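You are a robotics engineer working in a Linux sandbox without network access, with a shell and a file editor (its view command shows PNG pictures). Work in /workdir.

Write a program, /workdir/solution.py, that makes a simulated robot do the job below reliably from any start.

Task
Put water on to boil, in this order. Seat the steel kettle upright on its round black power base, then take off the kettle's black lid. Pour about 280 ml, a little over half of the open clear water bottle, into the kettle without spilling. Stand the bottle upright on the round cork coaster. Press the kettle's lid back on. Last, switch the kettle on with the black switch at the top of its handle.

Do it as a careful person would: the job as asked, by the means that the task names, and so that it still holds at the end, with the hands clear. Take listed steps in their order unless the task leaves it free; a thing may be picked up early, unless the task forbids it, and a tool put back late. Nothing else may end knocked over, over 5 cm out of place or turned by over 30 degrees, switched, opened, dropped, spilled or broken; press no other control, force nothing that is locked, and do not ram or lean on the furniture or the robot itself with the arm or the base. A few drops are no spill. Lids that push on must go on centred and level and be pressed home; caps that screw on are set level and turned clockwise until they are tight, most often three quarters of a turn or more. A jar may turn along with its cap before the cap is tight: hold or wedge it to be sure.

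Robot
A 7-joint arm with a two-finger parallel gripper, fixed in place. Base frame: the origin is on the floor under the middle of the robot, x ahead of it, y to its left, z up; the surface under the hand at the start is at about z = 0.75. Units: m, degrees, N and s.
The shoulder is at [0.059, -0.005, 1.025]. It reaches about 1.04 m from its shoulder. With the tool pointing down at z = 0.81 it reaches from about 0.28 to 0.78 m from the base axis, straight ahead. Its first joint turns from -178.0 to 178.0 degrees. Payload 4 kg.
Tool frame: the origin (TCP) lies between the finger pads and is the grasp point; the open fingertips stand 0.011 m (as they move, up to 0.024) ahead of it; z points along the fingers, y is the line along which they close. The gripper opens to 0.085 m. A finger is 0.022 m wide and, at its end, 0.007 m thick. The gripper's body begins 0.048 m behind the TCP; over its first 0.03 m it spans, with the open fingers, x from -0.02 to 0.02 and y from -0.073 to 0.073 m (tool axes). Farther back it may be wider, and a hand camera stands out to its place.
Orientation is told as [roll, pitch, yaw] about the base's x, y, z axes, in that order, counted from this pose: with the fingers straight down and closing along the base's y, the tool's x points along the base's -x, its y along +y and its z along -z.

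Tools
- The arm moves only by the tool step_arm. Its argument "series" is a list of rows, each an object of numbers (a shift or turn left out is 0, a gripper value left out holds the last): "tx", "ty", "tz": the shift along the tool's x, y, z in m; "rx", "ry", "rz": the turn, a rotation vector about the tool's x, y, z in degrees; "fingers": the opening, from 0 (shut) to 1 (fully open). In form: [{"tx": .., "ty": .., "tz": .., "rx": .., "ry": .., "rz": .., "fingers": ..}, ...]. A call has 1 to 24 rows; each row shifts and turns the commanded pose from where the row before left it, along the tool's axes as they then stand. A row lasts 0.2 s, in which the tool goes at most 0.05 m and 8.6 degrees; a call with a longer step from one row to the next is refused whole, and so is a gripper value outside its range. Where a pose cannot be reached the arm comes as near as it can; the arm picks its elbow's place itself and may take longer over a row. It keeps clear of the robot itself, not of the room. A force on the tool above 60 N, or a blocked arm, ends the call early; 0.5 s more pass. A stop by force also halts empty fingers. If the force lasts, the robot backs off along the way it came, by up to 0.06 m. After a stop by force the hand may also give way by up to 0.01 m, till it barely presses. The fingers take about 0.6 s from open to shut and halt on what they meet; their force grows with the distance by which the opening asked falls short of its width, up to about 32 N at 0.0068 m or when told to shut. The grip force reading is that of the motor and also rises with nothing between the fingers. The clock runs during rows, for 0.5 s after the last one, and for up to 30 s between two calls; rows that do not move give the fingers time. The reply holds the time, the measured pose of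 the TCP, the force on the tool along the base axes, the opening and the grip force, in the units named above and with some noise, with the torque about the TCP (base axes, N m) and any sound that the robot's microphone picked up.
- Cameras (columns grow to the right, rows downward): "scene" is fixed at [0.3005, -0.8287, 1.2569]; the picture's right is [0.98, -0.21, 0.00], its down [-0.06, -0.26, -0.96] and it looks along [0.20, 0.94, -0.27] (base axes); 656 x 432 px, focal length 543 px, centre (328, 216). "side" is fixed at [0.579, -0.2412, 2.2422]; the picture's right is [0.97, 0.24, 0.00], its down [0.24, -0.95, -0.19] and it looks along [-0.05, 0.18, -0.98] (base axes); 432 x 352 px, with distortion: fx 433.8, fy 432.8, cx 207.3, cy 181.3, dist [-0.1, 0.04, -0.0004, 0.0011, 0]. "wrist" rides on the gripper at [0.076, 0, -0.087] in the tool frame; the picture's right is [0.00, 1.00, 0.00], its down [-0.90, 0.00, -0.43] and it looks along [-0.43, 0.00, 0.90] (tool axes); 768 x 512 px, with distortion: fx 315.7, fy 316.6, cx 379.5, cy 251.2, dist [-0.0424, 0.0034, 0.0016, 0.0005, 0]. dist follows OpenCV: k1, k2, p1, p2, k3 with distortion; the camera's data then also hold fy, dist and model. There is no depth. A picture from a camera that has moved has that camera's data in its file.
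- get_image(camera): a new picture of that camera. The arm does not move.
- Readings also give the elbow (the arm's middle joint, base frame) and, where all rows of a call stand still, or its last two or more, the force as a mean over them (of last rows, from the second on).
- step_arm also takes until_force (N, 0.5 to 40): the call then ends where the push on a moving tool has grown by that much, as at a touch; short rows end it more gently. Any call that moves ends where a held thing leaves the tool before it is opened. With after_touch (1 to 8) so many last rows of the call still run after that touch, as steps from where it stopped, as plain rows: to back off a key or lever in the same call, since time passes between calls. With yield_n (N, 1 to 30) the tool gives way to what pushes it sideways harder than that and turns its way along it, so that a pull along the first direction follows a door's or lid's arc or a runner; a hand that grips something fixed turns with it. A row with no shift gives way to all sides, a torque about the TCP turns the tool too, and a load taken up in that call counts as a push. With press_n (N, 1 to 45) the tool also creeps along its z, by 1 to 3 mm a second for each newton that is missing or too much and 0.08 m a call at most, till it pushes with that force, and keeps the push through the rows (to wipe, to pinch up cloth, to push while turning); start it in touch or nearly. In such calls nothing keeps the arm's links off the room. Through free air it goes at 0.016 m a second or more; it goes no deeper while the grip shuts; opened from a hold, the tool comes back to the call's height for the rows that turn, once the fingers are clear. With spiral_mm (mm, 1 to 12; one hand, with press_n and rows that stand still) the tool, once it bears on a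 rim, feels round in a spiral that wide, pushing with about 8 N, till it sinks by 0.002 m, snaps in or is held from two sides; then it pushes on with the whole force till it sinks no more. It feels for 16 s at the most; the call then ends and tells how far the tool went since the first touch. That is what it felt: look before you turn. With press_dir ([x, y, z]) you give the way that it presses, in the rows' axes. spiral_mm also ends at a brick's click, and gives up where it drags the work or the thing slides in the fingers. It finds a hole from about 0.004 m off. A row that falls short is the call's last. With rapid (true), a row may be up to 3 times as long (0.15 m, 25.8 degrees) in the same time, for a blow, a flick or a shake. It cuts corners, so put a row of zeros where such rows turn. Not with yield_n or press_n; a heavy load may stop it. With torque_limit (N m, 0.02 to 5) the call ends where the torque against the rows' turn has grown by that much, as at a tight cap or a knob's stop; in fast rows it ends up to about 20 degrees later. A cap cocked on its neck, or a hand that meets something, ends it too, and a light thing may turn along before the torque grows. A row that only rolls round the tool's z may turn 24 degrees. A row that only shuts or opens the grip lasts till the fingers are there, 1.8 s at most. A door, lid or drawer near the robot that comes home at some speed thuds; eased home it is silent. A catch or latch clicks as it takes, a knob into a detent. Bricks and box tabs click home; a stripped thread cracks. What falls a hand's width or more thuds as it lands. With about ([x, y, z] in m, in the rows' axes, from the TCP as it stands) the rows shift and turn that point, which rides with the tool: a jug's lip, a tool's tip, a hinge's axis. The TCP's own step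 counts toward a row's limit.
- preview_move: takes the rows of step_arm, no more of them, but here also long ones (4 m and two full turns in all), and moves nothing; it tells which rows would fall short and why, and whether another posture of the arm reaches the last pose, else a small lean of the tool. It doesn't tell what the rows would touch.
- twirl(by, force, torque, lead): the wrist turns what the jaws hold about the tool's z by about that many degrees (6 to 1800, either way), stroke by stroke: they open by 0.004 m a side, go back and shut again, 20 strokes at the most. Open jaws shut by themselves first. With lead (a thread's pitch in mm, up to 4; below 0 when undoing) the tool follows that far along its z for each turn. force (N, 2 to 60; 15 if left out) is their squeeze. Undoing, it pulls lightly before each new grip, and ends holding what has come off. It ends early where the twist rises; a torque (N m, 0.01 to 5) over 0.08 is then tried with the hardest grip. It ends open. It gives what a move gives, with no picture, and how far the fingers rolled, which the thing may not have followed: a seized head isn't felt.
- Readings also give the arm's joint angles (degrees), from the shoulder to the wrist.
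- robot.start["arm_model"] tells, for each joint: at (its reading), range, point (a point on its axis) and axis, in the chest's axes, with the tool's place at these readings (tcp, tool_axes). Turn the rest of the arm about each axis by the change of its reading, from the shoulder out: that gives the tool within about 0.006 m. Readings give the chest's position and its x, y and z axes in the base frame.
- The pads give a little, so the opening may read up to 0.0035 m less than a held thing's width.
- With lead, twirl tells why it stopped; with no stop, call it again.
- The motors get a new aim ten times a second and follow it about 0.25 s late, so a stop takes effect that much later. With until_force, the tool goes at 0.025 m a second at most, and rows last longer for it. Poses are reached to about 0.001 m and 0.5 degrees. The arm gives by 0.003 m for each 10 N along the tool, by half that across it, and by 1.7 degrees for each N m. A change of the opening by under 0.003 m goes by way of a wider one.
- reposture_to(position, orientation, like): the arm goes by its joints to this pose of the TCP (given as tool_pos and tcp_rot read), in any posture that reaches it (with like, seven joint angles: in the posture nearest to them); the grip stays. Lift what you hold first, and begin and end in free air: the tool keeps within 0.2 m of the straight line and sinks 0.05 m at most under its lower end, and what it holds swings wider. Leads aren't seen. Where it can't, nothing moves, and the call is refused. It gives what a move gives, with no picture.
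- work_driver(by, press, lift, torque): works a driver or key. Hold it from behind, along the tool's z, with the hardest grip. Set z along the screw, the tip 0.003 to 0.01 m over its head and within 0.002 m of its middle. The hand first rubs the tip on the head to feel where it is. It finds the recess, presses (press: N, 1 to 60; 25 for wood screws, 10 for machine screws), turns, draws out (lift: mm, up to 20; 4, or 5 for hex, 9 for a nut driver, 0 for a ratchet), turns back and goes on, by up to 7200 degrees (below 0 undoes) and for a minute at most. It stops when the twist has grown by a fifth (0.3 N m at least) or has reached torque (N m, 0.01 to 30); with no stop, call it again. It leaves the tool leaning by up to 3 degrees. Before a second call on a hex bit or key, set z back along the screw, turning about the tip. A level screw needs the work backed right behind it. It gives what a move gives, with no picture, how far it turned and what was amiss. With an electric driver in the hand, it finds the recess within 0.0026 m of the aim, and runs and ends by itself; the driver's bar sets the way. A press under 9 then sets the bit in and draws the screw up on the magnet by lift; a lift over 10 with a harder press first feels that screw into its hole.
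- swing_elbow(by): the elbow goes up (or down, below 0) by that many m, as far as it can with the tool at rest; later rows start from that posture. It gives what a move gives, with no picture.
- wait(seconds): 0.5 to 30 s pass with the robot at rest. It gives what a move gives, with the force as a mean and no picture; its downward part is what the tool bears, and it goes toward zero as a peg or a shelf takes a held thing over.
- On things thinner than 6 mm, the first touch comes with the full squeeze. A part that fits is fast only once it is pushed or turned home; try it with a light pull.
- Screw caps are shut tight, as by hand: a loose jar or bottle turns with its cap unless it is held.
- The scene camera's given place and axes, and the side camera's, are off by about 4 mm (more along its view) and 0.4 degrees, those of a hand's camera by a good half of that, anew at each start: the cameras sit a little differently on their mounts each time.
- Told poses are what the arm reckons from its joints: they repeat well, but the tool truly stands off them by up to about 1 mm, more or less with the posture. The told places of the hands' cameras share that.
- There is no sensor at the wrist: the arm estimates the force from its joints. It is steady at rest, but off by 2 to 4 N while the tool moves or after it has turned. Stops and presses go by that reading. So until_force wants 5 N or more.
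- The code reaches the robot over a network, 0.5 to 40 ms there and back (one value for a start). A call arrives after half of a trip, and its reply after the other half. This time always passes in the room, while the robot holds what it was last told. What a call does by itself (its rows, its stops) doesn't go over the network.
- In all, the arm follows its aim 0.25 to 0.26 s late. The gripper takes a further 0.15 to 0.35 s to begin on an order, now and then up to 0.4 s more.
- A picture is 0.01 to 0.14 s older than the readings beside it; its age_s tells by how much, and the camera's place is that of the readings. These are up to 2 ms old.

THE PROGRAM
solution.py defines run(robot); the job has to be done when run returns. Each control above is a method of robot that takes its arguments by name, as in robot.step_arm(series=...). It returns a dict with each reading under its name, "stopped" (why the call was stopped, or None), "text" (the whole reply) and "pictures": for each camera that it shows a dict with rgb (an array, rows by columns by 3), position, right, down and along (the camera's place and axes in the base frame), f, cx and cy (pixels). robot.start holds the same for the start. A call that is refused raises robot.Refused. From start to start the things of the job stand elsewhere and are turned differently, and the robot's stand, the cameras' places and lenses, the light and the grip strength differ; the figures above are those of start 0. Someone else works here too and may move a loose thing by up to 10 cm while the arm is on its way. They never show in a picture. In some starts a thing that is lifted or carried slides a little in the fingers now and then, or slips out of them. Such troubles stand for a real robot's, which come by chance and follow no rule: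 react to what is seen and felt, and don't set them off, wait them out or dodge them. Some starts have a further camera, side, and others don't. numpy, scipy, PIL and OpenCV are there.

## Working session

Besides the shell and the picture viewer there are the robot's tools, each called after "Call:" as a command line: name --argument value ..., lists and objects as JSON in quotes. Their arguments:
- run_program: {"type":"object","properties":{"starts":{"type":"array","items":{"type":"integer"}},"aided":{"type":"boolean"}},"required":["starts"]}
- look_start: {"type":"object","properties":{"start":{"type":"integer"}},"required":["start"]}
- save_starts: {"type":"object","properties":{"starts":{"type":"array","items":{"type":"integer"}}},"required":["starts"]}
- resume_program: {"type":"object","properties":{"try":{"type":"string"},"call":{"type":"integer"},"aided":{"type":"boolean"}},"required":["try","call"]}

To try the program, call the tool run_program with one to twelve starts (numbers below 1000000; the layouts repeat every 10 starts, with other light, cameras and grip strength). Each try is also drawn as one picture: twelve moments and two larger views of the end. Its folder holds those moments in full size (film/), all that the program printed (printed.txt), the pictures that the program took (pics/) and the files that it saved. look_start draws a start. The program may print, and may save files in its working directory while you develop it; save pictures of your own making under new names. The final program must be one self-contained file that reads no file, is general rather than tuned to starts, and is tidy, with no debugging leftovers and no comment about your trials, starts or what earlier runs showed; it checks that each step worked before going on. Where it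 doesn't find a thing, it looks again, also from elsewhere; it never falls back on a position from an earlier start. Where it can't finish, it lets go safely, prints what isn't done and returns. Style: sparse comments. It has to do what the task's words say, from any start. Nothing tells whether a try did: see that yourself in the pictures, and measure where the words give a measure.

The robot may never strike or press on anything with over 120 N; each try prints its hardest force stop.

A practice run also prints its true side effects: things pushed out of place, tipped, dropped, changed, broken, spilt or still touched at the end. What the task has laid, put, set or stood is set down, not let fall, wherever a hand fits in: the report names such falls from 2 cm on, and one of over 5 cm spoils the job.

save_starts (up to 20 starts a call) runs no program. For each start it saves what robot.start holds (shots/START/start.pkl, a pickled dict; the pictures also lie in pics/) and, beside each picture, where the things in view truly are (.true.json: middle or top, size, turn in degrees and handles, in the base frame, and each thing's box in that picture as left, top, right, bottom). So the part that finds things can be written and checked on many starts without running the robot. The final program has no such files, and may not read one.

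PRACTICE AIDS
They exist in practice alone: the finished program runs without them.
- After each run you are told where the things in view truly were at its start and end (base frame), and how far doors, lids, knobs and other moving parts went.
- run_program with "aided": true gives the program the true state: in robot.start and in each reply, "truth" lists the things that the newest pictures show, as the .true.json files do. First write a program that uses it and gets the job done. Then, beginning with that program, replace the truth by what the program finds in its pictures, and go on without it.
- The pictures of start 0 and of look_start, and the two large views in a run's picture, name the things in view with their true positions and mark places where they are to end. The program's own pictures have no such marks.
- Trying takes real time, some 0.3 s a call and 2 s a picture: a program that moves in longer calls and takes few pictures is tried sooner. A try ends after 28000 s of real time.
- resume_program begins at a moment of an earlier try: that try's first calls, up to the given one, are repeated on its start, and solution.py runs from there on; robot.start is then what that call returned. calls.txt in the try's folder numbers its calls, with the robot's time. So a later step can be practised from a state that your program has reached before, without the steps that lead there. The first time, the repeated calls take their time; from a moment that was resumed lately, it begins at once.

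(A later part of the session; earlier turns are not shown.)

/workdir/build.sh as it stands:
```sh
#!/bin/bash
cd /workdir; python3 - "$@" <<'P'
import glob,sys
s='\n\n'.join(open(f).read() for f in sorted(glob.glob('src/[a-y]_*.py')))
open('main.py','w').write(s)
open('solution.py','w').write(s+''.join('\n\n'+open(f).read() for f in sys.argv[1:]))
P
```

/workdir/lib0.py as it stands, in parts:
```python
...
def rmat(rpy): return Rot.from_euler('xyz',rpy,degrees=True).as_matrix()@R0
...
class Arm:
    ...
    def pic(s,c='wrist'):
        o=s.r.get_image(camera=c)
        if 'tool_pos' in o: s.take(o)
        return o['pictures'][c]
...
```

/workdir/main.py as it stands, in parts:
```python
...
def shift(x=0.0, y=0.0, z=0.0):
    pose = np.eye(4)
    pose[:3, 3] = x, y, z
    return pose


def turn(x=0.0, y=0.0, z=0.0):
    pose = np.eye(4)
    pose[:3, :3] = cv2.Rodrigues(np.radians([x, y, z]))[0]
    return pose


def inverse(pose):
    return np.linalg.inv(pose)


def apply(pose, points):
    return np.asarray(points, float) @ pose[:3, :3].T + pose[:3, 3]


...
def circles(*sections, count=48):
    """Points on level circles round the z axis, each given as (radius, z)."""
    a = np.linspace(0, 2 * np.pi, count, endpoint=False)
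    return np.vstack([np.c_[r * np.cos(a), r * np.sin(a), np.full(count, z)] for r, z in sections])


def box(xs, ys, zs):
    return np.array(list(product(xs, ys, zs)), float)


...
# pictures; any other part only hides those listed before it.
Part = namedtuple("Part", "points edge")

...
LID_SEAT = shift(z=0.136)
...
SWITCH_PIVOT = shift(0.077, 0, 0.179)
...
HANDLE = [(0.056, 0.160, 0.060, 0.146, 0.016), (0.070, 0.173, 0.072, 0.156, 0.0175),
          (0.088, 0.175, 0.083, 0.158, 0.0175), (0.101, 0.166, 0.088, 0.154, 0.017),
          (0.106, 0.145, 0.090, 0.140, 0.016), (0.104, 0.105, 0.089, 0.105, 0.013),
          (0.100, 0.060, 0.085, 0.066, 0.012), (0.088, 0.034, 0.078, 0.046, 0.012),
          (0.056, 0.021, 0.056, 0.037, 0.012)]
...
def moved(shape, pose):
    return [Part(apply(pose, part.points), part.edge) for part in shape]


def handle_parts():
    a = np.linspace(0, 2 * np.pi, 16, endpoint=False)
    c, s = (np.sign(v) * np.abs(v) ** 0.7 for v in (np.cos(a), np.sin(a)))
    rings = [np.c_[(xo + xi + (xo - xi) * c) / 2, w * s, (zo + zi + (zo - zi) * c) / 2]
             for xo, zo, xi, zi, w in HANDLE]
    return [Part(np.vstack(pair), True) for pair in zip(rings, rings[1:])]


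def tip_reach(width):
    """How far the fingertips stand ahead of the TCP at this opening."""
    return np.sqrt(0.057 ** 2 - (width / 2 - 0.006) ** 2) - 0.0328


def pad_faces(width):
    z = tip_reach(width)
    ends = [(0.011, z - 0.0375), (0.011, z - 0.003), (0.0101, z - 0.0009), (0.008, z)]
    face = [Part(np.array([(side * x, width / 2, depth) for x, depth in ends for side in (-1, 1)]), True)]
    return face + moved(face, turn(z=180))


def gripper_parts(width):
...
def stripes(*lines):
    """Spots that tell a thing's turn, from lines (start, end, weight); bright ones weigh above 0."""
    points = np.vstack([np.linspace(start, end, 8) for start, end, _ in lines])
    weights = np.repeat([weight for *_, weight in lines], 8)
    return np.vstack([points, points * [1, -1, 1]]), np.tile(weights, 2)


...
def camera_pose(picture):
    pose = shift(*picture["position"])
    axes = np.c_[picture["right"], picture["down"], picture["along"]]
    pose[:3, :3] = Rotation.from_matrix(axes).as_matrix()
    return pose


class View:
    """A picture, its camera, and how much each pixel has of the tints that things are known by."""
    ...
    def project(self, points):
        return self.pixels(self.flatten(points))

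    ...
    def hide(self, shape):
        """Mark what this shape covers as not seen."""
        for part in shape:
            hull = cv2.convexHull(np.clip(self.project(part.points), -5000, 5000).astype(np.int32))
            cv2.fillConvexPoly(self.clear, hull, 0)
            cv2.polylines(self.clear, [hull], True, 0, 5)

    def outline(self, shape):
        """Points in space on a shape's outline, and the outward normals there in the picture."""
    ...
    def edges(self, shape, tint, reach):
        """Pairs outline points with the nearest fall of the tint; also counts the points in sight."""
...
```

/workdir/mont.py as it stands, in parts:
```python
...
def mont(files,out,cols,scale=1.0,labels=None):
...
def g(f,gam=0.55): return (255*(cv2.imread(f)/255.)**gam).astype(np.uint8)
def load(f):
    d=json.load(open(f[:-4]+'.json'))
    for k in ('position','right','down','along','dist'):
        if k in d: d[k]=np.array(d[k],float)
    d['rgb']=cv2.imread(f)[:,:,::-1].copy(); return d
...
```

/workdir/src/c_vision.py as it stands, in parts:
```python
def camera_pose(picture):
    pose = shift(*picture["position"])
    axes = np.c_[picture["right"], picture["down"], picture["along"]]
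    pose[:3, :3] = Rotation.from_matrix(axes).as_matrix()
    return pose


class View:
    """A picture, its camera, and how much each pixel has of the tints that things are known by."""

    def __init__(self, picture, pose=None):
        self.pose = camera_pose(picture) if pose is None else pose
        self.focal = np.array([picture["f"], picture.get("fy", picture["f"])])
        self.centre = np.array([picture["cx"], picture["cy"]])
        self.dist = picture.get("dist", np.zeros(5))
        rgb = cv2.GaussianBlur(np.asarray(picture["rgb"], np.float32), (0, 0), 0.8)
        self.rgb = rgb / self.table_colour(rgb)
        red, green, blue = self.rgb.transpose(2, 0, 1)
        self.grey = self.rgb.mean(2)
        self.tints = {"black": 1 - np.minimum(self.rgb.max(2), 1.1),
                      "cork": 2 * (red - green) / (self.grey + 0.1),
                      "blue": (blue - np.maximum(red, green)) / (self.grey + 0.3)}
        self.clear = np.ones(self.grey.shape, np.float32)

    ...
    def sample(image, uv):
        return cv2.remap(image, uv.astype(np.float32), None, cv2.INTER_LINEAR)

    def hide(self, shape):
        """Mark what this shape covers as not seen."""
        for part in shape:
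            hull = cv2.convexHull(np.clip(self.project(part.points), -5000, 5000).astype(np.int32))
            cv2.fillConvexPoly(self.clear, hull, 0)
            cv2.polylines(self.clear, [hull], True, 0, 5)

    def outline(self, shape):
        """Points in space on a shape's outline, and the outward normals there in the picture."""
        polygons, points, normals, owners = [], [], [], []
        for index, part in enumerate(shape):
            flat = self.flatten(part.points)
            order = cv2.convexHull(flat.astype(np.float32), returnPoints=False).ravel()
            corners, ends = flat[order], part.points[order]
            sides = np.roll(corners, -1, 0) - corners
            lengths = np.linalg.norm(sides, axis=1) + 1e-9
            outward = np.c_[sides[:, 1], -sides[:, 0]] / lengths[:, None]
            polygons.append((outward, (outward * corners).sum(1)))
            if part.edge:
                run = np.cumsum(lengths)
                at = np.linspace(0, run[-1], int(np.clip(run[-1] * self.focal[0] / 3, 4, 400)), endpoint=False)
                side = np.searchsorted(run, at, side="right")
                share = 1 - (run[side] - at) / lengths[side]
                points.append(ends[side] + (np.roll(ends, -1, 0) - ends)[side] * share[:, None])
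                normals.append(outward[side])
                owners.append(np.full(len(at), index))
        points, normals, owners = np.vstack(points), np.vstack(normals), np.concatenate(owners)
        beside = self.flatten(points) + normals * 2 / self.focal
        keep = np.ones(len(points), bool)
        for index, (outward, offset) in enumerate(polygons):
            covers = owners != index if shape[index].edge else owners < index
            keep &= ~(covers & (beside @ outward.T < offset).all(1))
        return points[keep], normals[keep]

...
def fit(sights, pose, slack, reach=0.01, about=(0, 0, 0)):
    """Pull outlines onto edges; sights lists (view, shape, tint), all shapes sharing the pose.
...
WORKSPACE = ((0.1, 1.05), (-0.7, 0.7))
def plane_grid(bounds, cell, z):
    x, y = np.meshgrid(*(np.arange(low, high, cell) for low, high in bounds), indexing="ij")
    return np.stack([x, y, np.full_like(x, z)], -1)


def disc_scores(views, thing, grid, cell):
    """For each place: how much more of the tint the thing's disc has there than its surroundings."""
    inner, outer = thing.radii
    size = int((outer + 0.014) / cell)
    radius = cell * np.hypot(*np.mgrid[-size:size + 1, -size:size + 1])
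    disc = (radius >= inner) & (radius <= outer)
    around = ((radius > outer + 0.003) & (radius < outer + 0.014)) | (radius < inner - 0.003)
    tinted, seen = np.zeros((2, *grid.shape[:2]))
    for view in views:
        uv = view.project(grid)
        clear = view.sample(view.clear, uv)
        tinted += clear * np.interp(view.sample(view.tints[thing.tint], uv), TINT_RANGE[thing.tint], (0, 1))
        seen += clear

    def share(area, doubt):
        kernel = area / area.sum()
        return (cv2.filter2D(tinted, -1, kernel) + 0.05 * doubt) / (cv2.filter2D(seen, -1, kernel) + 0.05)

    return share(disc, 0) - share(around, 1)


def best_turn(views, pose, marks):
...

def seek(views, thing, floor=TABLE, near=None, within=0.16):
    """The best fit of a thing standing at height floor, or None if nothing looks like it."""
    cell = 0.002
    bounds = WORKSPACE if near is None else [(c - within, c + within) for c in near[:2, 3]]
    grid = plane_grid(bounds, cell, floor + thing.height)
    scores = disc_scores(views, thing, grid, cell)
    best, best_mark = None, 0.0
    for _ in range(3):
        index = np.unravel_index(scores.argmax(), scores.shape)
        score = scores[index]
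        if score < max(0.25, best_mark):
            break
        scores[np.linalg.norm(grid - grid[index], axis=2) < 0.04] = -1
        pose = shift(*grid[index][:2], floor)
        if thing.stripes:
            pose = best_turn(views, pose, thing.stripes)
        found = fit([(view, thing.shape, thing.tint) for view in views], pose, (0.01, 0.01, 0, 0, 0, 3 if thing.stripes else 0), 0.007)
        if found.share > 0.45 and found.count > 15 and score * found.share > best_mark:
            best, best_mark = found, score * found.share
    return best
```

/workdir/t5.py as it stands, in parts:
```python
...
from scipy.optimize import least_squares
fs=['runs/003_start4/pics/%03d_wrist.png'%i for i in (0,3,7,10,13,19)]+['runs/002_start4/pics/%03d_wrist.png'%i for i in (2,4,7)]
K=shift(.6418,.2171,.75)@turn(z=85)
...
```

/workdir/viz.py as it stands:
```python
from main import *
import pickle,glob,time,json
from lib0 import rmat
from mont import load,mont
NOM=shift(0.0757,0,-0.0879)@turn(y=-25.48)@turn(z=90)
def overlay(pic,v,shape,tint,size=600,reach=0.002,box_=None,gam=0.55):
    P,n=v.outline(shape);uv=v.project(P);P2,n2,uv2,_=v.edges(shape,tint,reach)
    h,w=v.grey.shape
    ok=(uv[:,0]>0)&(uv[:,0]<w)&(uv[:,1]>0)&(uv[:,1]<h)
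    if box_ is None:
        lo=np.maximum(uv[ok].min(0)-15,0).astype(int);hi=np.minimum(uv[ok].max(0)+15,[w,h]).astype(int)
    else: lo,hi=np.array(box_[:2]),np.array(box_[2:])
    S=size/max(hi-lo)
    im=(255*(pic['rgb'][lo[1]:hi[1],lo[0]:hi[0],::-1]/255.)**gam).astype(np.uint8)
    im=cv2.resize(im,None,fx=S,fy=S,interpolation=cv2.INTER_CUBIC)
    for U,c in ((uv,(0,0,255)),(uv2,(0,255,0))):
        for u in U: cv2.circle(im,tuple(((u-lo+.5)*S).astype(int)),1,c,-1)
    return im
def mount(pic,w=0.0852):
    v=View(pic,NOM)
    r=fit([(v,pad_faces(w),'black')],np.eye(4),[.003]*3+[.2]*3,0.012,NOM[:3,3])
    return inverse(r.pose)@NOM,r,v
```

View /workdir/v/a.png

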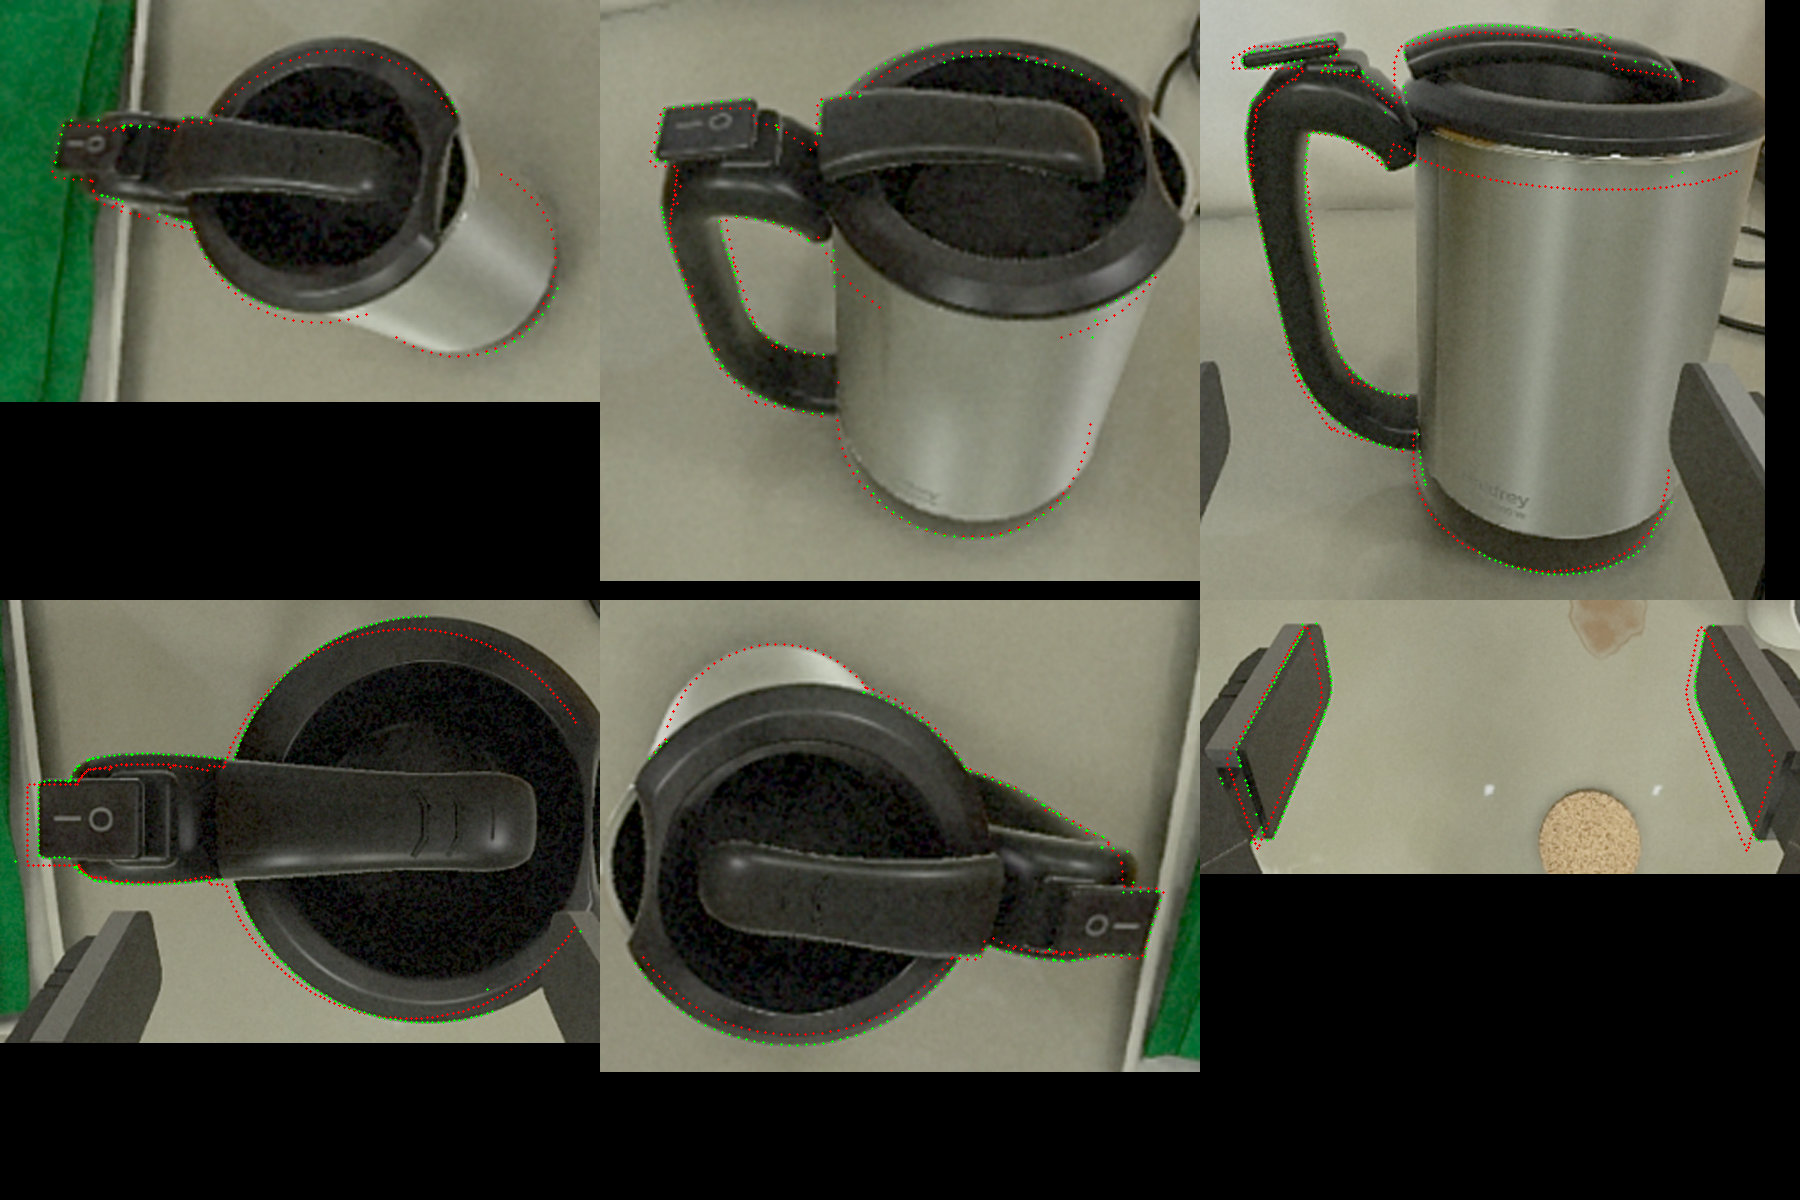

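```bash
cd /workdir && cat > t6.py <<'E'
from viz import *
import main
from scipy.spatial import cKDTree
fs=['runs/003_start4/pics/%03d_wrist.png'%i for i in (0,3,7,10,13,19)]+['runs/002_start4/pics/%03d_wrist.png'%i for i in (2,4,7)]
K=shift(.6418,.2171,.75)@turn(z=85)
pics=[load(f) for f in fs];Ts=[camera_pose(p)@inverse(NOM) for p in pics]
views=[]
for p in pics:
    v=View(p,NOM);v.hide(gripper_parts(0.0852));views.append(v)
padv=[View(pics[0],NOM),View(pics[1],NOM)]
P=dict(mx=(.002,.003),my=(-.0012,.003),mz=(.0007,.003),rx=(0,.25),ry=(0,.25),rz=(0,.25),kx=(0,.0005),ky=(0,.0005),kz=(0,.4),
 l1r=(.058,.002),l1z=(.029,.003),l2r=(.058,.002),l2z=(.033,.003),l3r=(.053,.002),l3z=(.039,.003),lx=(0,.001),
 f1r=(.05,.002),f1z=(.001,.001),f2r=(.054,.002),f2z=(.008,.003),
 b1=(.05,.003),b2=(.053,.003),b3=(.046,.003),b3x=(.056,.003),b3w=(.016,.002),
 s0=(0,.002),s1=(.028,.002),sw=(.011,.001),sz0=(0,.001),sz1=(.003,.001),
 br=(.053,.001),bz0=(.003,.002),bz1=(.011,.002),cr=(.05,.001),pw=(0,.002),pz=(0,.002),px=(0,.0005))
for i,h in enumerate(HANDLE):
    for j,x in enumerate(h): P[f'h{i}{j}']=(x,.002)
names=list(P);x0=np.array([P[n][0] for n in names]);sg=np.array([P[n][1] for n in names])
def build(x):
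    d=type('D',(),dict(zip(names,x)))
    M=shift(d.mx,d.my,d.mz)@shift(*NOM[:3,3])@turn(d.rx,d.ry,d.rz)@shift(*-NOM[:3,3])@NOM
    main.HANDLE=[tuple(getattr(d,f'h{i}{j}') for j in range(5)) for i in range(len(HANDLE))]
    lid=[Part(circles((0.046, 0.002), (0.052, 0.026)), False),
       Part(circles((d.l1r,d.l1z),(d.l2r,d.l2z),(d.l3r,d.l3z))+[d.lx,0,0], True),
       Part(np.vstack([box((-0.01,), (-0.013, 0.013), (0.043, d.b1)),box((0.03,), (-0.0145, 0.0145), (0.044, d.b2)),box((d.b3x,), (-d.b3w, d.b3w), (0.038, d.b3))]), True),
       Part(box((-0.07, -0.047), (-0.03, 0.03), (0.022, 0.038)), False)]
    k=[Part(circles((d.f1r,d.f1z),(d.f2r,d.f2z),(d.f2r, 0.02)), True), *handle_parts(),Part(circles((0.055, 0.02), (0.055, .163)), False),
       Part(apply(SWITCH_PIVOT,box((d.s0,d.s1),(-d.sw,d.sw),(d.sz0,d.sz1))),True)]+moved(lid,LID_SEAT)
    th=[(moved(k,K@shift(d.kx,d.ky)@turn(z=d.kz)),'black'),(moved([Part(circles((d.br,d.bz0),(d.br,d.bz1)),True)],shift(.668,-.015,.75)),'black'),
        (moved([Part(circles((d.cr,0),(d.cr,.006)),True)],shift(.298,-.078,.75)),'cork')]
    pads=[Part(p.points*[1+d.px/.011,1,1]+[0,0,d.pz],True) for p in pad_faces(0.0852+d.pw)]
    S=[(v,moved(pads,NOM@inverse(M)),'black') for v in padv]
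    for v,T in zip(views,Ts):
        for sh,t in th:
            c=apply(inverse(T@NOM),sh[0].points.mean(0).round(2))
            if c[2]>0.05 and abs(c[0]/c[2])<1.3 and abs(c[1]/c[2])<0.9: S.append((v,moved(sh,NOM@inverse(T@M)),t))
    return S,M,th,pads
x=x0.copy()
for reach in (.005,.003,.002,.0015,.001):
    S=build(x)[0];E=[v.edges(sh,t,reach)[2] for v,sh,t in S]
    def res(x):
        out=[]
        for (v,sh,t),e in zip(build(x)[0],E):
            if not len(e): continue
            p,n=v.outline(sh);uv=v.project(p);i=cKDTree(uv).query(e)[1];out.append(((uv[i]-e)*n[i]).sum(1))
        return np.concatenate(out)
    r=res(x);J=np.stack([(res(x+0.2*sg*e)-r)/0.2 for e in np.eye(len(x))],1);u=(x-x0)/sg;s=0*u
    for _ in range(8):
        l=r+J@s;w=0.3/(1+(l/max(.7,1.5*np.median(abs(l))))**2);A=J.T*w;s=-np.linalg.solve(A@J+np.eye(len(x)),A@r+u)
    x=x+s*sg;print(len(r),np.median(abs(r)))
print({n:round(float(v),4) for n,v in zip(names,x) if n[0]!='h'});S,M,th,pads=build(x);print(np.round(main.HANDLE,4).tolist())
np.save('M4.npy',M)
o=[]
for i in (1,2,4,5,6):
    p=pics[i];v=View(p,Ts[i]@M);o.append(overlay(p,v,th[0][0],'black',reach=0.002))
p=pics[1];o.append(overlay(p,View(p,M),pads,'black',reach=0.002))
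mont(o,'v/a.png',3)
E
time python3 t6.py
```

```text
3105 1.6652750533950347
3262 0.3573000452290778
3220 0.26693234363626095
3212 0.2572449757451241
3175 0.2561285917694346
{'mx': 0.0018, 'my': -0.0012, 'mz': 0.0008, 'rx': 0.1002, 'ry': -0.2834, 'rz': -0.0881, 'kx': -0.0001, 'ky': -0.0004, 'kz': -0.0212, 'l1r': 0.0587, 'l1z': 0.0298, 'l2r': 0.0596, 'l2z': 0.0336, 'l3r': 0.0529, 'l3z': 0.0384, 'lx': -0.0024, 'f1r': 0.0528, 'f1z': 0.0007, 'f2r': 0.0561, 'f2z': 0.008, 'b1': 0.0499, 'b2': 0.0522, 'b3': 0.0472, 'b3x': 0.0555, 'b3w': 0.0159, 's0': 0.0009, 's1': 0.0286, 'sw': 0.0106, 'sz0': 0.0002, 'sz1': 0.0031, 'br': 0.0526, 'bz0': 0.0001, 'bz1': 0.0134, 'cr': 0.0504, 'pw': 0.0016, 'pz': -0.001, 'px': 0.0013}
[[0.056, 0.1601, 0.0604, 0.1459, 0.0184], [0.0697, 0.1734, 0.0723, 0.1548, 0.0198], [0.0884, 0.177, 0.0835, 0.158, 0.0197], [0.1051, 0.1682, 0.089, 0.1555, 0.018], [0.1099, 0.1454, 0.093, 0.139, 0.0136], [0.1066, 0.1041, 0.0918, 0.1048, 0.0129], [0.1015, 0.0606, 0.0875, 0.0657, 0.0121], [0.0885, 0.0335, 0.0782, 0.0457, 0.0117], [0.0572, 0.0191, 0.0565, 0.0353, 0.0126]]
real	0m15.386s
user	0m15.905s
sys	0m0.220s
```

View /workdir/v/a.png

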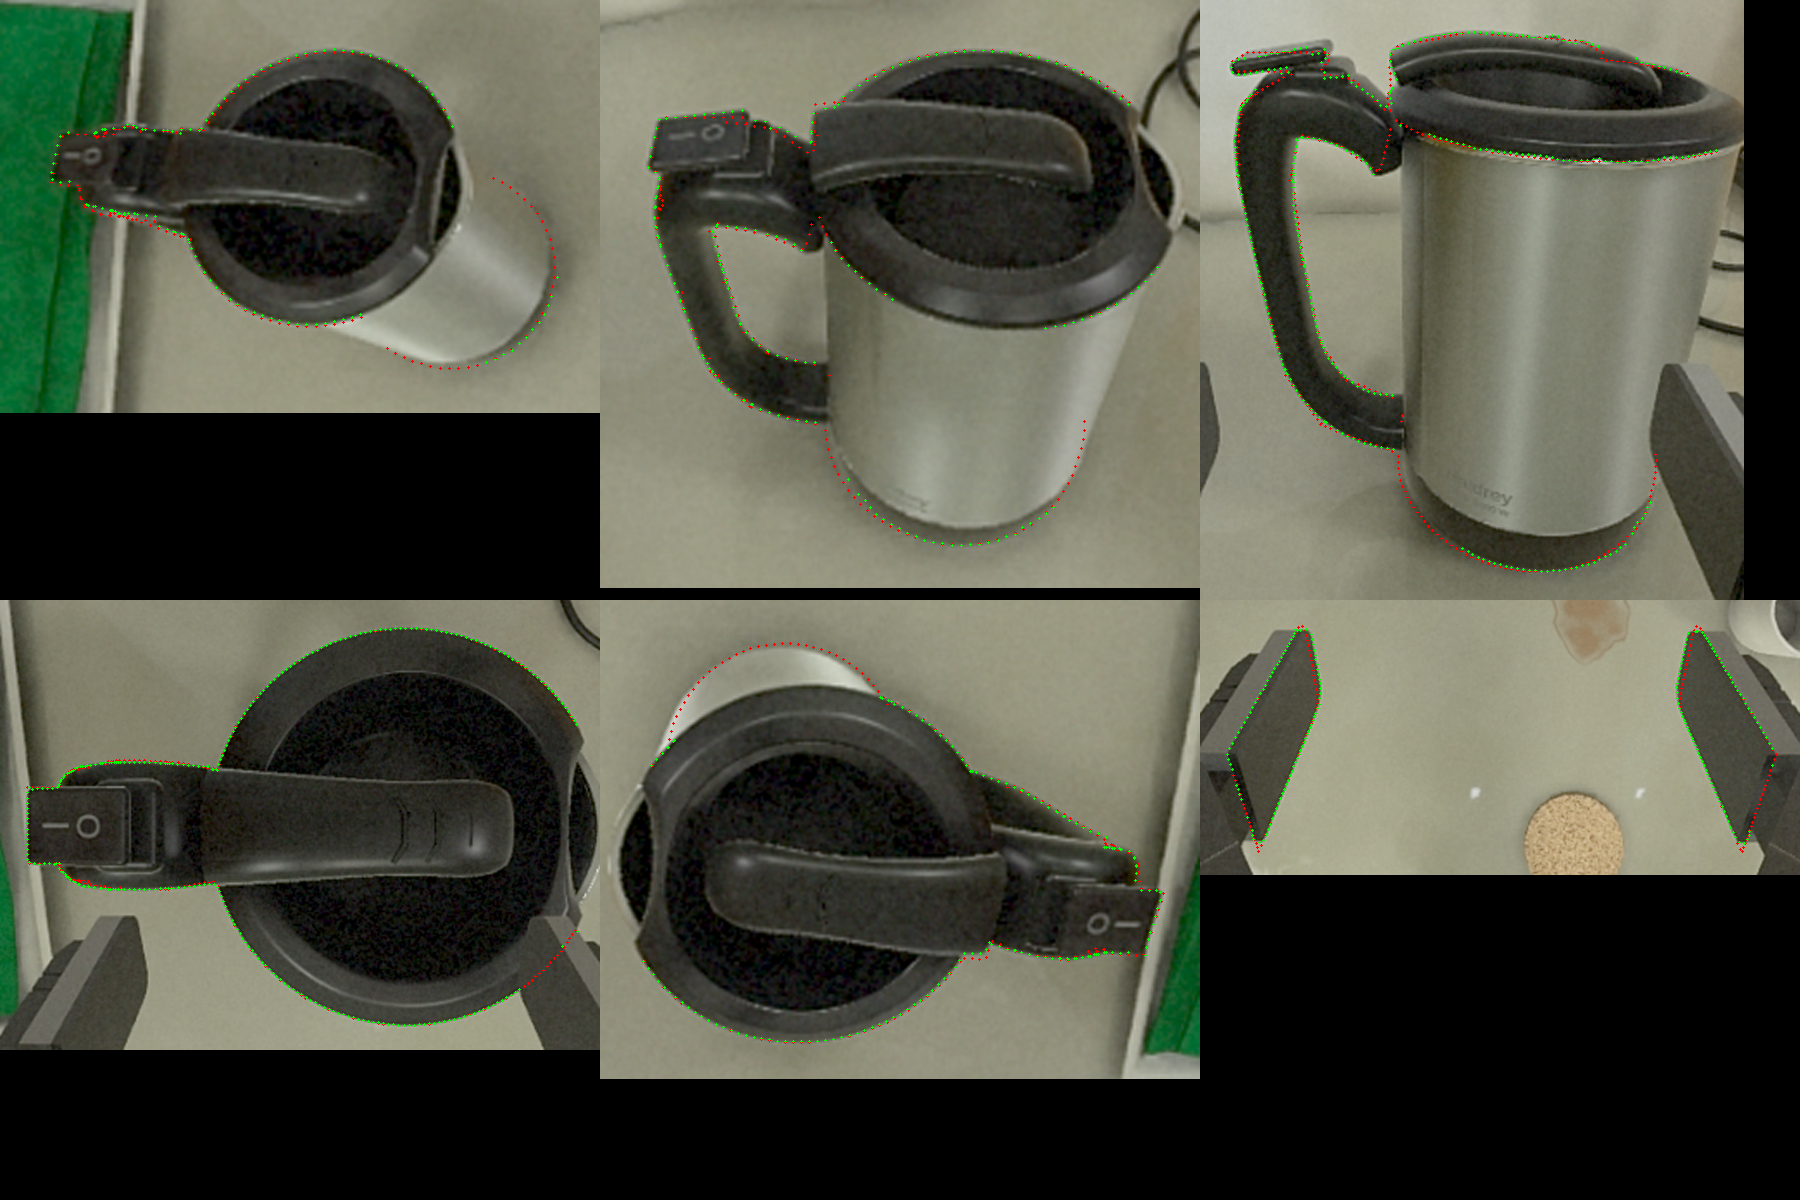

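```bash
cd /workdir && sed -i 's/f1r=(.05,.002)/fx=(0,.002),f1r=(.05,.002)/; s/(d.f2r, 0.02)), True)/(d.f2r, 0.014))+[d.fx,0,0], True)/; s/lx=(0,.001)/lx=(-.002,.002)/' t6.py && python3 t6.py | tail -2 | head -1; for r in 006 007 008 009 010; do ls runs/${r}_start4/pics/*wrist.png | wc -l; done; ls runs/010_start4/pics | head -20; python3 - <<'E'
from mont import *
fs=sorted(glob.glob('runs/009_start4/pics/*wrist.png'))[:12]+sorted(glob.glob('runs/010_start4/pics/*wrist.png'))[:24]
mont([g(f) for f in fs],'v/a.png',6,0.36,[f[5:8]+' '+f[-13:-10] for f in fs])
E
```

```text
{'mx': 0.0018, 'my': -0.0013, 'mz': 0.0009, 'rx': 0.1, 'ry': -0.2871, 'rz': -0.0937, 'kx': 0.0005, 'ky': -0.0004, 'kz': -0.0216, 'l1r': 0.0586, 'l1z': 0.0297, 'l2r': 0.0597, 'l2z': 0.0334, 'l3r': 0.0527, 'l3z': 0.0384, 'lx': -0.0031, 'fx': -0.0029, 'f1r': 0.053, 'f1z': 0.0008, 'f2r': 0.0546, 'f2z': 0.0084, 'b1': 0.05, 'b2': 0.0522, 'b3': 0.0467, 'b3x': 0.0553, 'b3w': 0.016, 's0': 0.0007, 's1': 0.028, 'sw': 0.0106, 'sz0': 0.0001, 'sz1': 0.003, 'br': 0.0525, 'bz0': 0.0001, 'bz1': 0.0134, 'cr': 0.0504, 'pw': 0.0016, 'pz': -0.0009, 'px': 0.0013}
2
3
5
11
4
254_wrist.json
254_wrist.png
256_wrist.json
256_wrist.png
278_wrist.json
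278_wrist.png
280_wrist.json
280_wrist.png
```

View /workdir/v/a.png

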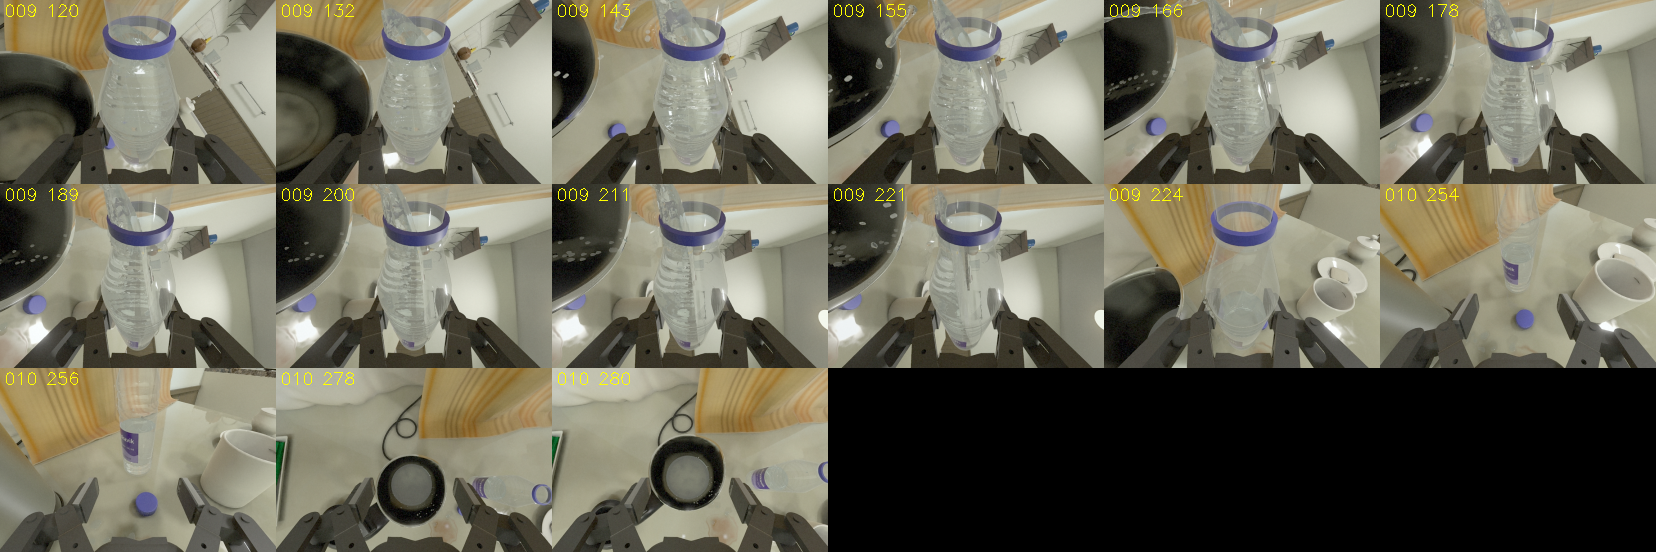

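```bash
cd /workdir && python3 -c "import scipy,numpy,cv2,sys;print(scipy.__version__,numpy.__version__,cv2.__version__,sys.version)"; cat > src/a_geom.py <<'E'
"""Put water on to boil: seat the kettle, open it, pour, close it and switch it on."""
from collections import namedtuple
from copy import copy
from itertools import product
from types import SimpleNamespace

import cv2
import numpy as np
from scipy import ndimage
from scipy.spatial.transform import Rotation

TABLE = 0.75


class Setback(Exception):
    """A step did not work out."""


# ---- Geometry: poses are 4 x 4 matrices, lengths are in m and angles in degrees ----

def shift(x=0.0, y=0.0, z=0.0):
    pose = np.eye(4)
    pose[:3, 3] = x, y, z
    return pose


def turn(x=0.0, y=0.0, z=0.0):
    pose = np.eye(4)
    pose[:3, :3] = cv2.Rodrigues(np.radians([x, y, z]))[0]
    return pose


def frame(origin, axes):
    pose = shift(*origin)
    pose[:3, :3] = Rotation.from_matrix(np.transpose(axes)).as_matrix()
    return pose


def inverse(pose):
    return np.linalg.inv(pose)


def apply(pose, points):
    return np.asarray(points, float) @ pose[:3, :3].T + pose[:3, 3]


def wrap(angle):
    return (angle + 180) % 360 - 180


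def yaw_of(pose):
    return np.degrees(np.arctan2(-pose[0, 1], pose[1, 1]))


def tilt_of(pose):
    return np.degrees(np.arccos(np.clip(pose[2, 2], -1, 1)))


def bearing(pose):
    return np.degrees(np.arctan2(pose[1, 3], pose[0, 3]))


def apart(a, b):
    return np.linalg.norm(a[:2, 3] - b[:2, 3])


def turn_between(a, b):
    return Rotation.from_matrix(np.swapaxes(a[..., :3, :3], -1, -2) @ b[..., :3, :3]).as_rotvec(degrees=True)


def strides(a, b, length, angle):
    """How many moves of at most this length and angle lead from one pose to the other."""
    return np.maximum(np.linalg.norm((b - a)[..., :3, 3], axis=-1) / length,
                      np.linalg.norm(turn_between(a, b), axis=-1) / angle)


def between(a, b, share):
    pose = a + share * (b - a)
    pose[..., :3, :3] = a[..., :3, :3] @ Rotation.from_rotvec(share * turn_between(a, b), degrees=True).as_matrix()
    return pose


def at_height(pose, z):
    return shift(z=z - pose[2, 3]) @ pose


def upright(pose, yaw=None):
    return shift(*pose[:3, 3]) @ turn(z=yaw_of(pose) if yaw is None else yaw)


def hand(heading, lean):
    """The tool leaning from straight down toward a heading, with its camera on top."""
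    return turn(z=heading) @ turn(y=-lean) @ turn(x=180)


def circles(*sections, count=48):
    """Points on level circles round the z axis, each given as (radius, z)."""
    a = np.linspace(0, 2 * np.pi, count, endpoint=False)
    return np.vstack([np.c_[r * np.cos(a), r * np.sin(a), np.full(count, z)] for r, z in sections])


def box(xs, ys, zs):
    return np.array(list(product(xs, ys, zs)), float)
E
cat > src/b_shapes.py <<'E'
# ---- The things: z is a thing's axis, from its foot; x points to the kettle's handle ----

# A shape is a list of convex parts. The outline of a part with edge=True is looked for in
# pictures; any other part only hides those listed before it.
Part = namedtuple("Part", "points edge")

BASE_TOP = 0.013
COASTER_TOP = 0.006
KETTLE_RIM = 0.165
LID_SEAT = shift(z=0.136)
SWITCH_PIVOT = shift(0.0795, 0, 0.179)
SWITCH_THROW = 14
BOTTLE_LIP = (0.0125, 0.209)
NECK_RING = 0.196

# Cross-sections of the handle: outer x and z, inner x and z, half width.
HANDLE = [(0.0585, 0.160, 0.063, 0.146, 0.0185), (0.072, 0.1735, 0.0745, 0.155, 0.020),
          (0.091, 0.177, 0.086, 0.158, 0.0195), (0.1075, 0.168, 0.0915, 0.1555, 0.018),
          (0.1125, 0.1455, 0.0955, 0.139, 0.0135), (0.109, 0.104, 0.094, 0.105, 0.013),
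          (0.104, 0.0605, 0.090, 0.0655, 0.012), (0.091, 0.0335, 0.0805, 0.0455, 0.0115),
          (0.0595, 0.019, 0.059, 0.0355, 0.0125)]


def moved(shape, pose):
    return [Part(apply(pose, part.points), part.edge) for part in shape]


def handle_parts():
    a = np.linspace(0, 2 * np.pi, 16, endpoint=False)
    c, s = (np.sign(v) * np.abs(v) ** 0.7 for v in (np.cos(a), np.sin(a)))
    rings = [np.c_[(xo + xi + (xo - xi) * c) / 2, w * s, (zo + zi + (zo - zi) * c) / 2]
             for xo, zo, xi, zi, w in HANDLE]
    return [Part(np.vstack(pair), True) for pair in zip(rings, rings[1:])]


def tip_reach(width):
    """How far the fingertips stand ahead of the TCP at this opening."""
    return np.sqrt(0.057 ** 2 - (width / 2 - 0.006) ** 2) - 0.0328


def pad_faces(width):
    z = tip_reach(width) - 0.001
    ends = [(0.0123, z - 0.0375), (0.0123, z - 0.003), (0.0113, z - 0.0009), (0.009, z)]
    corners = [(side * x, width / 2 + 0.0008, depth) for x, depth in ends for side in (-1, 1)]
    face = [Part(np.array(corners), True)]
    return face + moved(face, turn(z=180))


def gripper_parts(width):
    y, z = width / 2, tip_reach(width)
    link = box((-0.016, 0.016), (y + 0.001, y + 0.038), (z - 0.039, z - 0.06))
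    finger = [Part(box((-0.012, 0.012), (y, y + 0.013), (z, z - 0.045)), False),
              Part(np.vstack([link, box((-0.022, 0.022), (0.008, 0.07), (-0.07, -0.09))]), False)]
    palm = Part(box((-0.014, 0.02), (-0.035, 0.035), (-0.047, -0.09)), False)
    return finger + moved(finger, turn(z=180)) + [palm]


def stripes(*lines):
    """Spots that tell a thing's turn, from lines (start, end, weight); bright ones weigh above 0."""
    points = np.vstack([np.linspace(start, end, 8) for start, end, _ in lines])
    weights = np.repeat([weight for *_, weight in lines], 8)
    return np.vstack([points, points * [1, -1, 1]]), np.tile(weights, 2)


SWITCH_SHAPE = [Part(box((0.001, 0.0285), (-0.0106, 0.0106), (0.0, 0.003)), True)]
LID_SHAPE = [Part(circles((0.046, 0.002), (0.052, 0.028)), False),
             Part(circles((0.0587, 0.0298), (0.0596, 0.0335), (0.0528, 0.0384)), True),
             Part(np.vstack([box((-0.008,), (-0.013, 0.013), (0.043, 0.050)),
                             box((0.032,), (-0.0145, 0.0145), (0.044, 0.052)),
                             box((0.058,), (-0.016, 0.016), (0.038, 0.047))]), True),
             Part(box((-0.07, -0.046), (-0.03, 0.03), (0.022, 0.038)), False)]
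BODY_SHAPE = [Part(circles((0.053, 0.001), (0.0546, 0.008), (0.0546, 0.014)), True), *handle_parts(),
              Part(circles((0.0555, 0.02), (0.0555, KETTLE_RIM - 0.002)), False),
              *moved(SWITCH_SHAPE, SWITCH_PIVOT)]
MOUTH_SHAPE = [Part(circles((0.054, KETTLE_RIM)), True),
               Part(box((-0.07, -0.04), (-0.04, 0.04), (0.16, KETTLE_RIM)), False)]
BOTTLE_SHAPE = [Part(circles((0.0295, 0.0), (0.0295, 0.154), BOTTLE_LIP), False),
                Part(circles((0.0155, NECK_RING - 0.002), (0.0155, NECK_RING + 0.002)), True)]

HANDLE_STRIPES = stripes(((0.07, 0.004, 0.172), (0.103, 0.004, 0.172), -1),
                         ((0.07, 0.014, 0.167), (0.1, 0.014, 0.167), -1),
                         ((0.103, 0.004, 0.14), (0.097, 0.004, 0.06), -1),
                         ((0.075, 0.028, 0.172), (0.103, 0.028, 0.172), 1))
LID_STRIPES = stripes(((-0.025, 0.009, 0.047), (0.04, 0.011, 0.051), 1),
                      ((-0.03, 0.018, 0.042), (0.035, 0.02, 0.042), -1),
                      ((-0.056, 0.0, 0.033), (-0.055, 0.013, 0.033), 0.5))
HANDLE_COLUMNS = [(0.072, 0.022, 0.18), (0.094, 0.02, 0.185)]


class Thing:
    """A thing is first sought by a level ring of its tint: (height, inner radius, outer radius).

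    Columns (x, radius, top) stand for it in planning; play is how far it may slide in the fingers.
    """

    def __init__(self, name, shape, tint, ring, columns=(), marks=None, play=None):
        self.name, self.shape, self.tint, self.ring = name, shape, tint, ring
        self.columns, self.marks, self.play = columns, marks, play
        self.slack = (0.01, 0.01, 0, 0, 0, 3 if marks else 0)


BASE = Thing("base", [Part(circles((0.0526, 0.0), (0.0526, BASE_TOP)), True)], "black", (BASE_TOP, 0, 0.053))
COASTER = Thing("coaster", [Part(circles((0.0503, 0.0), (0.0503, COASTER_TOP)), True)], "cork",
                (COASTER_TOP, 0, 0.05))
BOTTLE = Thing("bottle", BOTTLE_SHAPE, "blue", (NECK_RING, 0.012, 0.0165), [(0, 0.03, 0.18), (0, 0.016, 0.21)],
               play=(0.003, 0.0005, 0.008, 0.5, 4, 0))
LID = Thing("lid", LID_SHAPE, "black", (0.033, 0, 0.059), [(0, 0.06, 0.053)], LID_STRIPES,
            play=(0.005, 0.001, 0.004, 2, 5, 1))
KETTLE = Thing("kettle", BODY_SHAPE + moved(LID_SHAPE, LID_SEAT), "black", (0.169, 0, 0.059),
               [(0, 0.06, 0.19), *HANDLE_COLUMNS], HANDLE_STRIPES, play=(0.001, 0.004, 0.006, 4, 3, 4))
OPEN_KETTLE = Thing("open kettle", BODY_SHAPE + MOUTH_SHAPE, "black", (KETTLE_RIM, 0, 0.054),
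                    [(0, 0.058, KETTLE_RIM), *HANDLE_COLUMNS], HANDLE_STRIPES)
E
python3 - <<'E'
s=open('/workdir/src/c_vision.py').read()
a=s.index('def camera_pose');b=s.index('class View')
s=s[:a]+'''# ---- Seeing ----

'''+s[b:]
s=s.replace('''    def __init__(self, picture, pose=None):
        self.pose = camera_pose(picture) if pose is None else pose
''','''    def __init__(self, picture):
        self.told = frame(picture["position"], [picture[axis] for axis in ("right", "down", "along")])
        self.pose = self.told
''')
a=s.index('    def hide(');b=s.index('    def outline(')
s=s[:a]+'''    def at(self, pose):
        view = copy(self)
        view.pose = pose
        return view

    def without(self, shape):
        """The same view, with what this shape covers marked as not seen."""
        view = copy(self)
        view.clear = self.clear.copy()
        for part in shape:
            if self.faces(part):
                hull = cv2.convexHull(np.clip(self.project(part.points), -30000, 30000).astype(np.int32))
                cv2.fillConvexPoly(view.clear, hull, 0)
                cv2.polylines(view.clear, [hull], True, 0, 5)
        return view

    def faces(self, part):
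        return (part.points.mean(0) - self.pose[:3, 3]) @ self.pose[:3, 2] > 0.005

'''+s[b:]
s=s.replace("inner, outer = thing.radii","_, inner, outer = thing.ring")
a=s.index('def seek(')
s=s[:a]+'''def refine(views, thing, pose, slack=None, reach=0.008, about=(0, 0, 0)):
    return fit([(view, thing.shape, thing.tint) for view in views], pose, slack or thing.slack, reach, about)


def seek(views, thing, floor=TABLE, near=None):
    """The best fit of a thing standing at height floor, or None if nothing looks like it."""
    cell = 0.002
    bounds = WORKSPACE if near is None else [(middle - 0.2, middle + 0.2) for middle in near[:2, 3]]
    grid = plane_grid(bounds, cell, floor + thing.ring[0])
    scores = disc_scores(views, thing, grid, cell)
    best, best_mark = None, 0.0
    for _ in range(3):
        index = np.unravel_index(scores.argmax(), scores.shape)
        score = scores[index]
        if score < max(0.25, best_mark):
            break
        scores[np.linalg.norm(grid - grid[index], axis=2) < 0.04] = -1
        pose = shift(*grid[index][:2], floor)
        found = refine(views, thing, best_turn(views, pose, thing.marks) if thing.marks else pose)
        if found.share > 0.55 and found.count > 15 and score * found.share > best_mark:
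            best, best_mark = found, score * found.share
    return best


def clutter_map(views, radius):
    """Places on the table, and how far from bare it looks round each in the view that shows it best."""
    cell = 0.004
    grid = plane_grid(WORKSPACE, cell, TABLE)
    disc = cv2.getStructuringElement(cv2.MORPH_ELLIPSE, (2 * int(radius / cell) + 1,) * 2)
    maps = []
    for view in views:
        uv = view.project(grid)
        colour = np.log(cv2.GaussianBlur(view.sample(view.rgb, uv), (0, 0), 1) + 0.05)
        light = colour.mean(2)
        uneven = 10 * np.hypot(*np.gradient(light)) + 2 * np.ptp(colour, axis=2) + np.abs(light) ** 2
        maps.append(cv2.dilate(np.where(view.sample(view.clear, uv) > 0.99, uneven, 9), disc))
    return grid[::7, ::7].reshape(-1, 3), np.min(maps, 0)[::7, ::7].ravel()
'''
open('/workdir/src/c_vision.py','w').write(s)
E
./build.sh
cat > viz.py <<'E'
from main import *
import pickle,glob,time,json
from lib0 import rmat
from mont import load,mont,g
NOM=shift(0.0757,0,-0.0879)@turn(y=-25.48)@turn(z=90)
def overlay(pic,v,shape,tint,size=600,reach=0.002,box_=None,gam=0.55):
    P,n=v.outline(shape);uv=v.project(P);P2,n2,uv2,_=v.edges(shape,tint,reach)
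    h,w=v.grey.shape
    ok=(uv[:,0]>0)&(uv[:,0]<w)&(uv[:,1]>0)&(uv[:,1]<h)
    if box_ is None and ok.any():
        lo=np.maximum(uv[ok].min(0)-15,0).astype(int);hi=np.minimum(uv[ok].max(0)+15,[w,h]).astype(int)
    elif box_ is None or box_=='all': lo,hi=np.array([0,0]),np.array([w,h])
    else: lo,hi=np.array(box_[:2]),np.array(box_[2:])
    S=size/max(hi-lo)
    im=255*(pic['rgb'][:,:,::-1]/255.)**gam;im[...,0]+=50*(1-v.clear)
    im=np.clip(im,0,255)[lo[1]:hi[1],lo[0]:hi[0]].astype(np.uint8)
    im=cv2.resize(im,None,fx=S,fy=S,interpolation=cv2.INTER_CUBIC)
    for U,c in ((uv[ok],(0,0,255)),(uv2,(0,255,0))):
        for u in U: cv2.circle(im,tuple(((u-lo+.5)*S).astype(int)),1,c,-1)
    return im
E
cat > t3.py <<'E'
from viz import *
out=[];noms=[]
for f in sorted(glob.glob('shots/*/start.pkl'),key=lambda f:int(f.split('/')[1])):
    s=pickle.load(open(f,'rb'));T=shift(*s['tool_pos']);T[:3,:3]=rmat(s['tcp_rot'])
    v=View(s['pictures']['wrist']);n=inverse(T)@v.told;noms.append([*n[:3,3]*1000,*turn_between(NOM,n),s['gripper_width']*1000,*s['tool_pos'],*s['tcp_rot']])
    r=fit([(v.at(np.eye(4)),moved(pad_faces(0.085),inverse(NOM)),'black')],np.eye(4),[.003]*3+[.2]*3,0.012)
    m=NOM@inverse(r.pose);out.append([*(m[:3,3]-NOM[:3,3])*1000,*turn_between(NOM,m),r.share])
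np.set_printoptions(suppress=True,linewidth=150)
print(len(out),np.mean(out,0).round(2),np.std(out,0).round(2),np.min(out,0).round(2),np.max(out,0).round(2),sep='\n');print(np.mean(noms,0).round(2),np.std(noms,0).round(2),sep='\n')
print(s['arm_model'])
E
python3 t3.py
```

```text
1.16.1 2.3.5 4.12.0 3.13.15 (main, Aug  5 2026, 12:25:43) [GCC 15.3.0]
40
[-0.72  0.24  0.14 -0.    0.01 -0.01  0.7 ]
[1.63 1.41 1.84 0.01 0.03 0.03 0.06]
[-3.96 -2.28 -4.45 -0.05 -0.06 -0.08  0.48]
[2.17 4.2  4.86 0.03 0.09 0.07 0.77]
[ 75.63   0.01 -87.9   -0.     0.     0.01  85.18   0.35   0.08   1.18   0.01  -0.02  -0.02]
[0.44 0.49 0.18 0.06 0.06 0.06 0.1  0.05 0.17 0.02 0.05 0.06 0.07]
{'at': [42.23, 3.91, 0.38, 69.44, -0.02, 106.71, 138.13], 'range': [[-175.0, 175.0], [-126.0, 126.0], [-175.0, 175.0], [2.0, 145.0], [-175.0, 175.0], [-117.0, 117.0], [-175.0, 175.0]], 'point': [[0.06, 0.0, -0.1284], [0.0636, -0.004, 0.0], [0.0785, 0.0009, 0.2099], [0.0849, 0.0153, 0.4198], [0.2294, 0.1533, 0.4795], [0.3048, 0.2212, 0.5099], [0.3046, 0.2212, 0.3424]], 'axis': [[0.0, 0.0, 1.0], [-0.6721, 0.7405, 0.0], [-0.0505, -0.0458, -0.9977], [-0.6672, 0.7449, -0.0005], [-0.7136, -0.6393, -0.2866], [-0.6673, 0.7448, -0.0001], [0.0007, 0.0007, 1.0]], 'slides': [False, False, False, False, False, False, False], 'tcp': [0.3045, 0.2211, 0.2004], 'tool_axes': [[-1.0, 0.0003, 0.0007], [0.0003, 1.0, -0.0007], [-0.0007, -0.0007, -1.0]]}
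```

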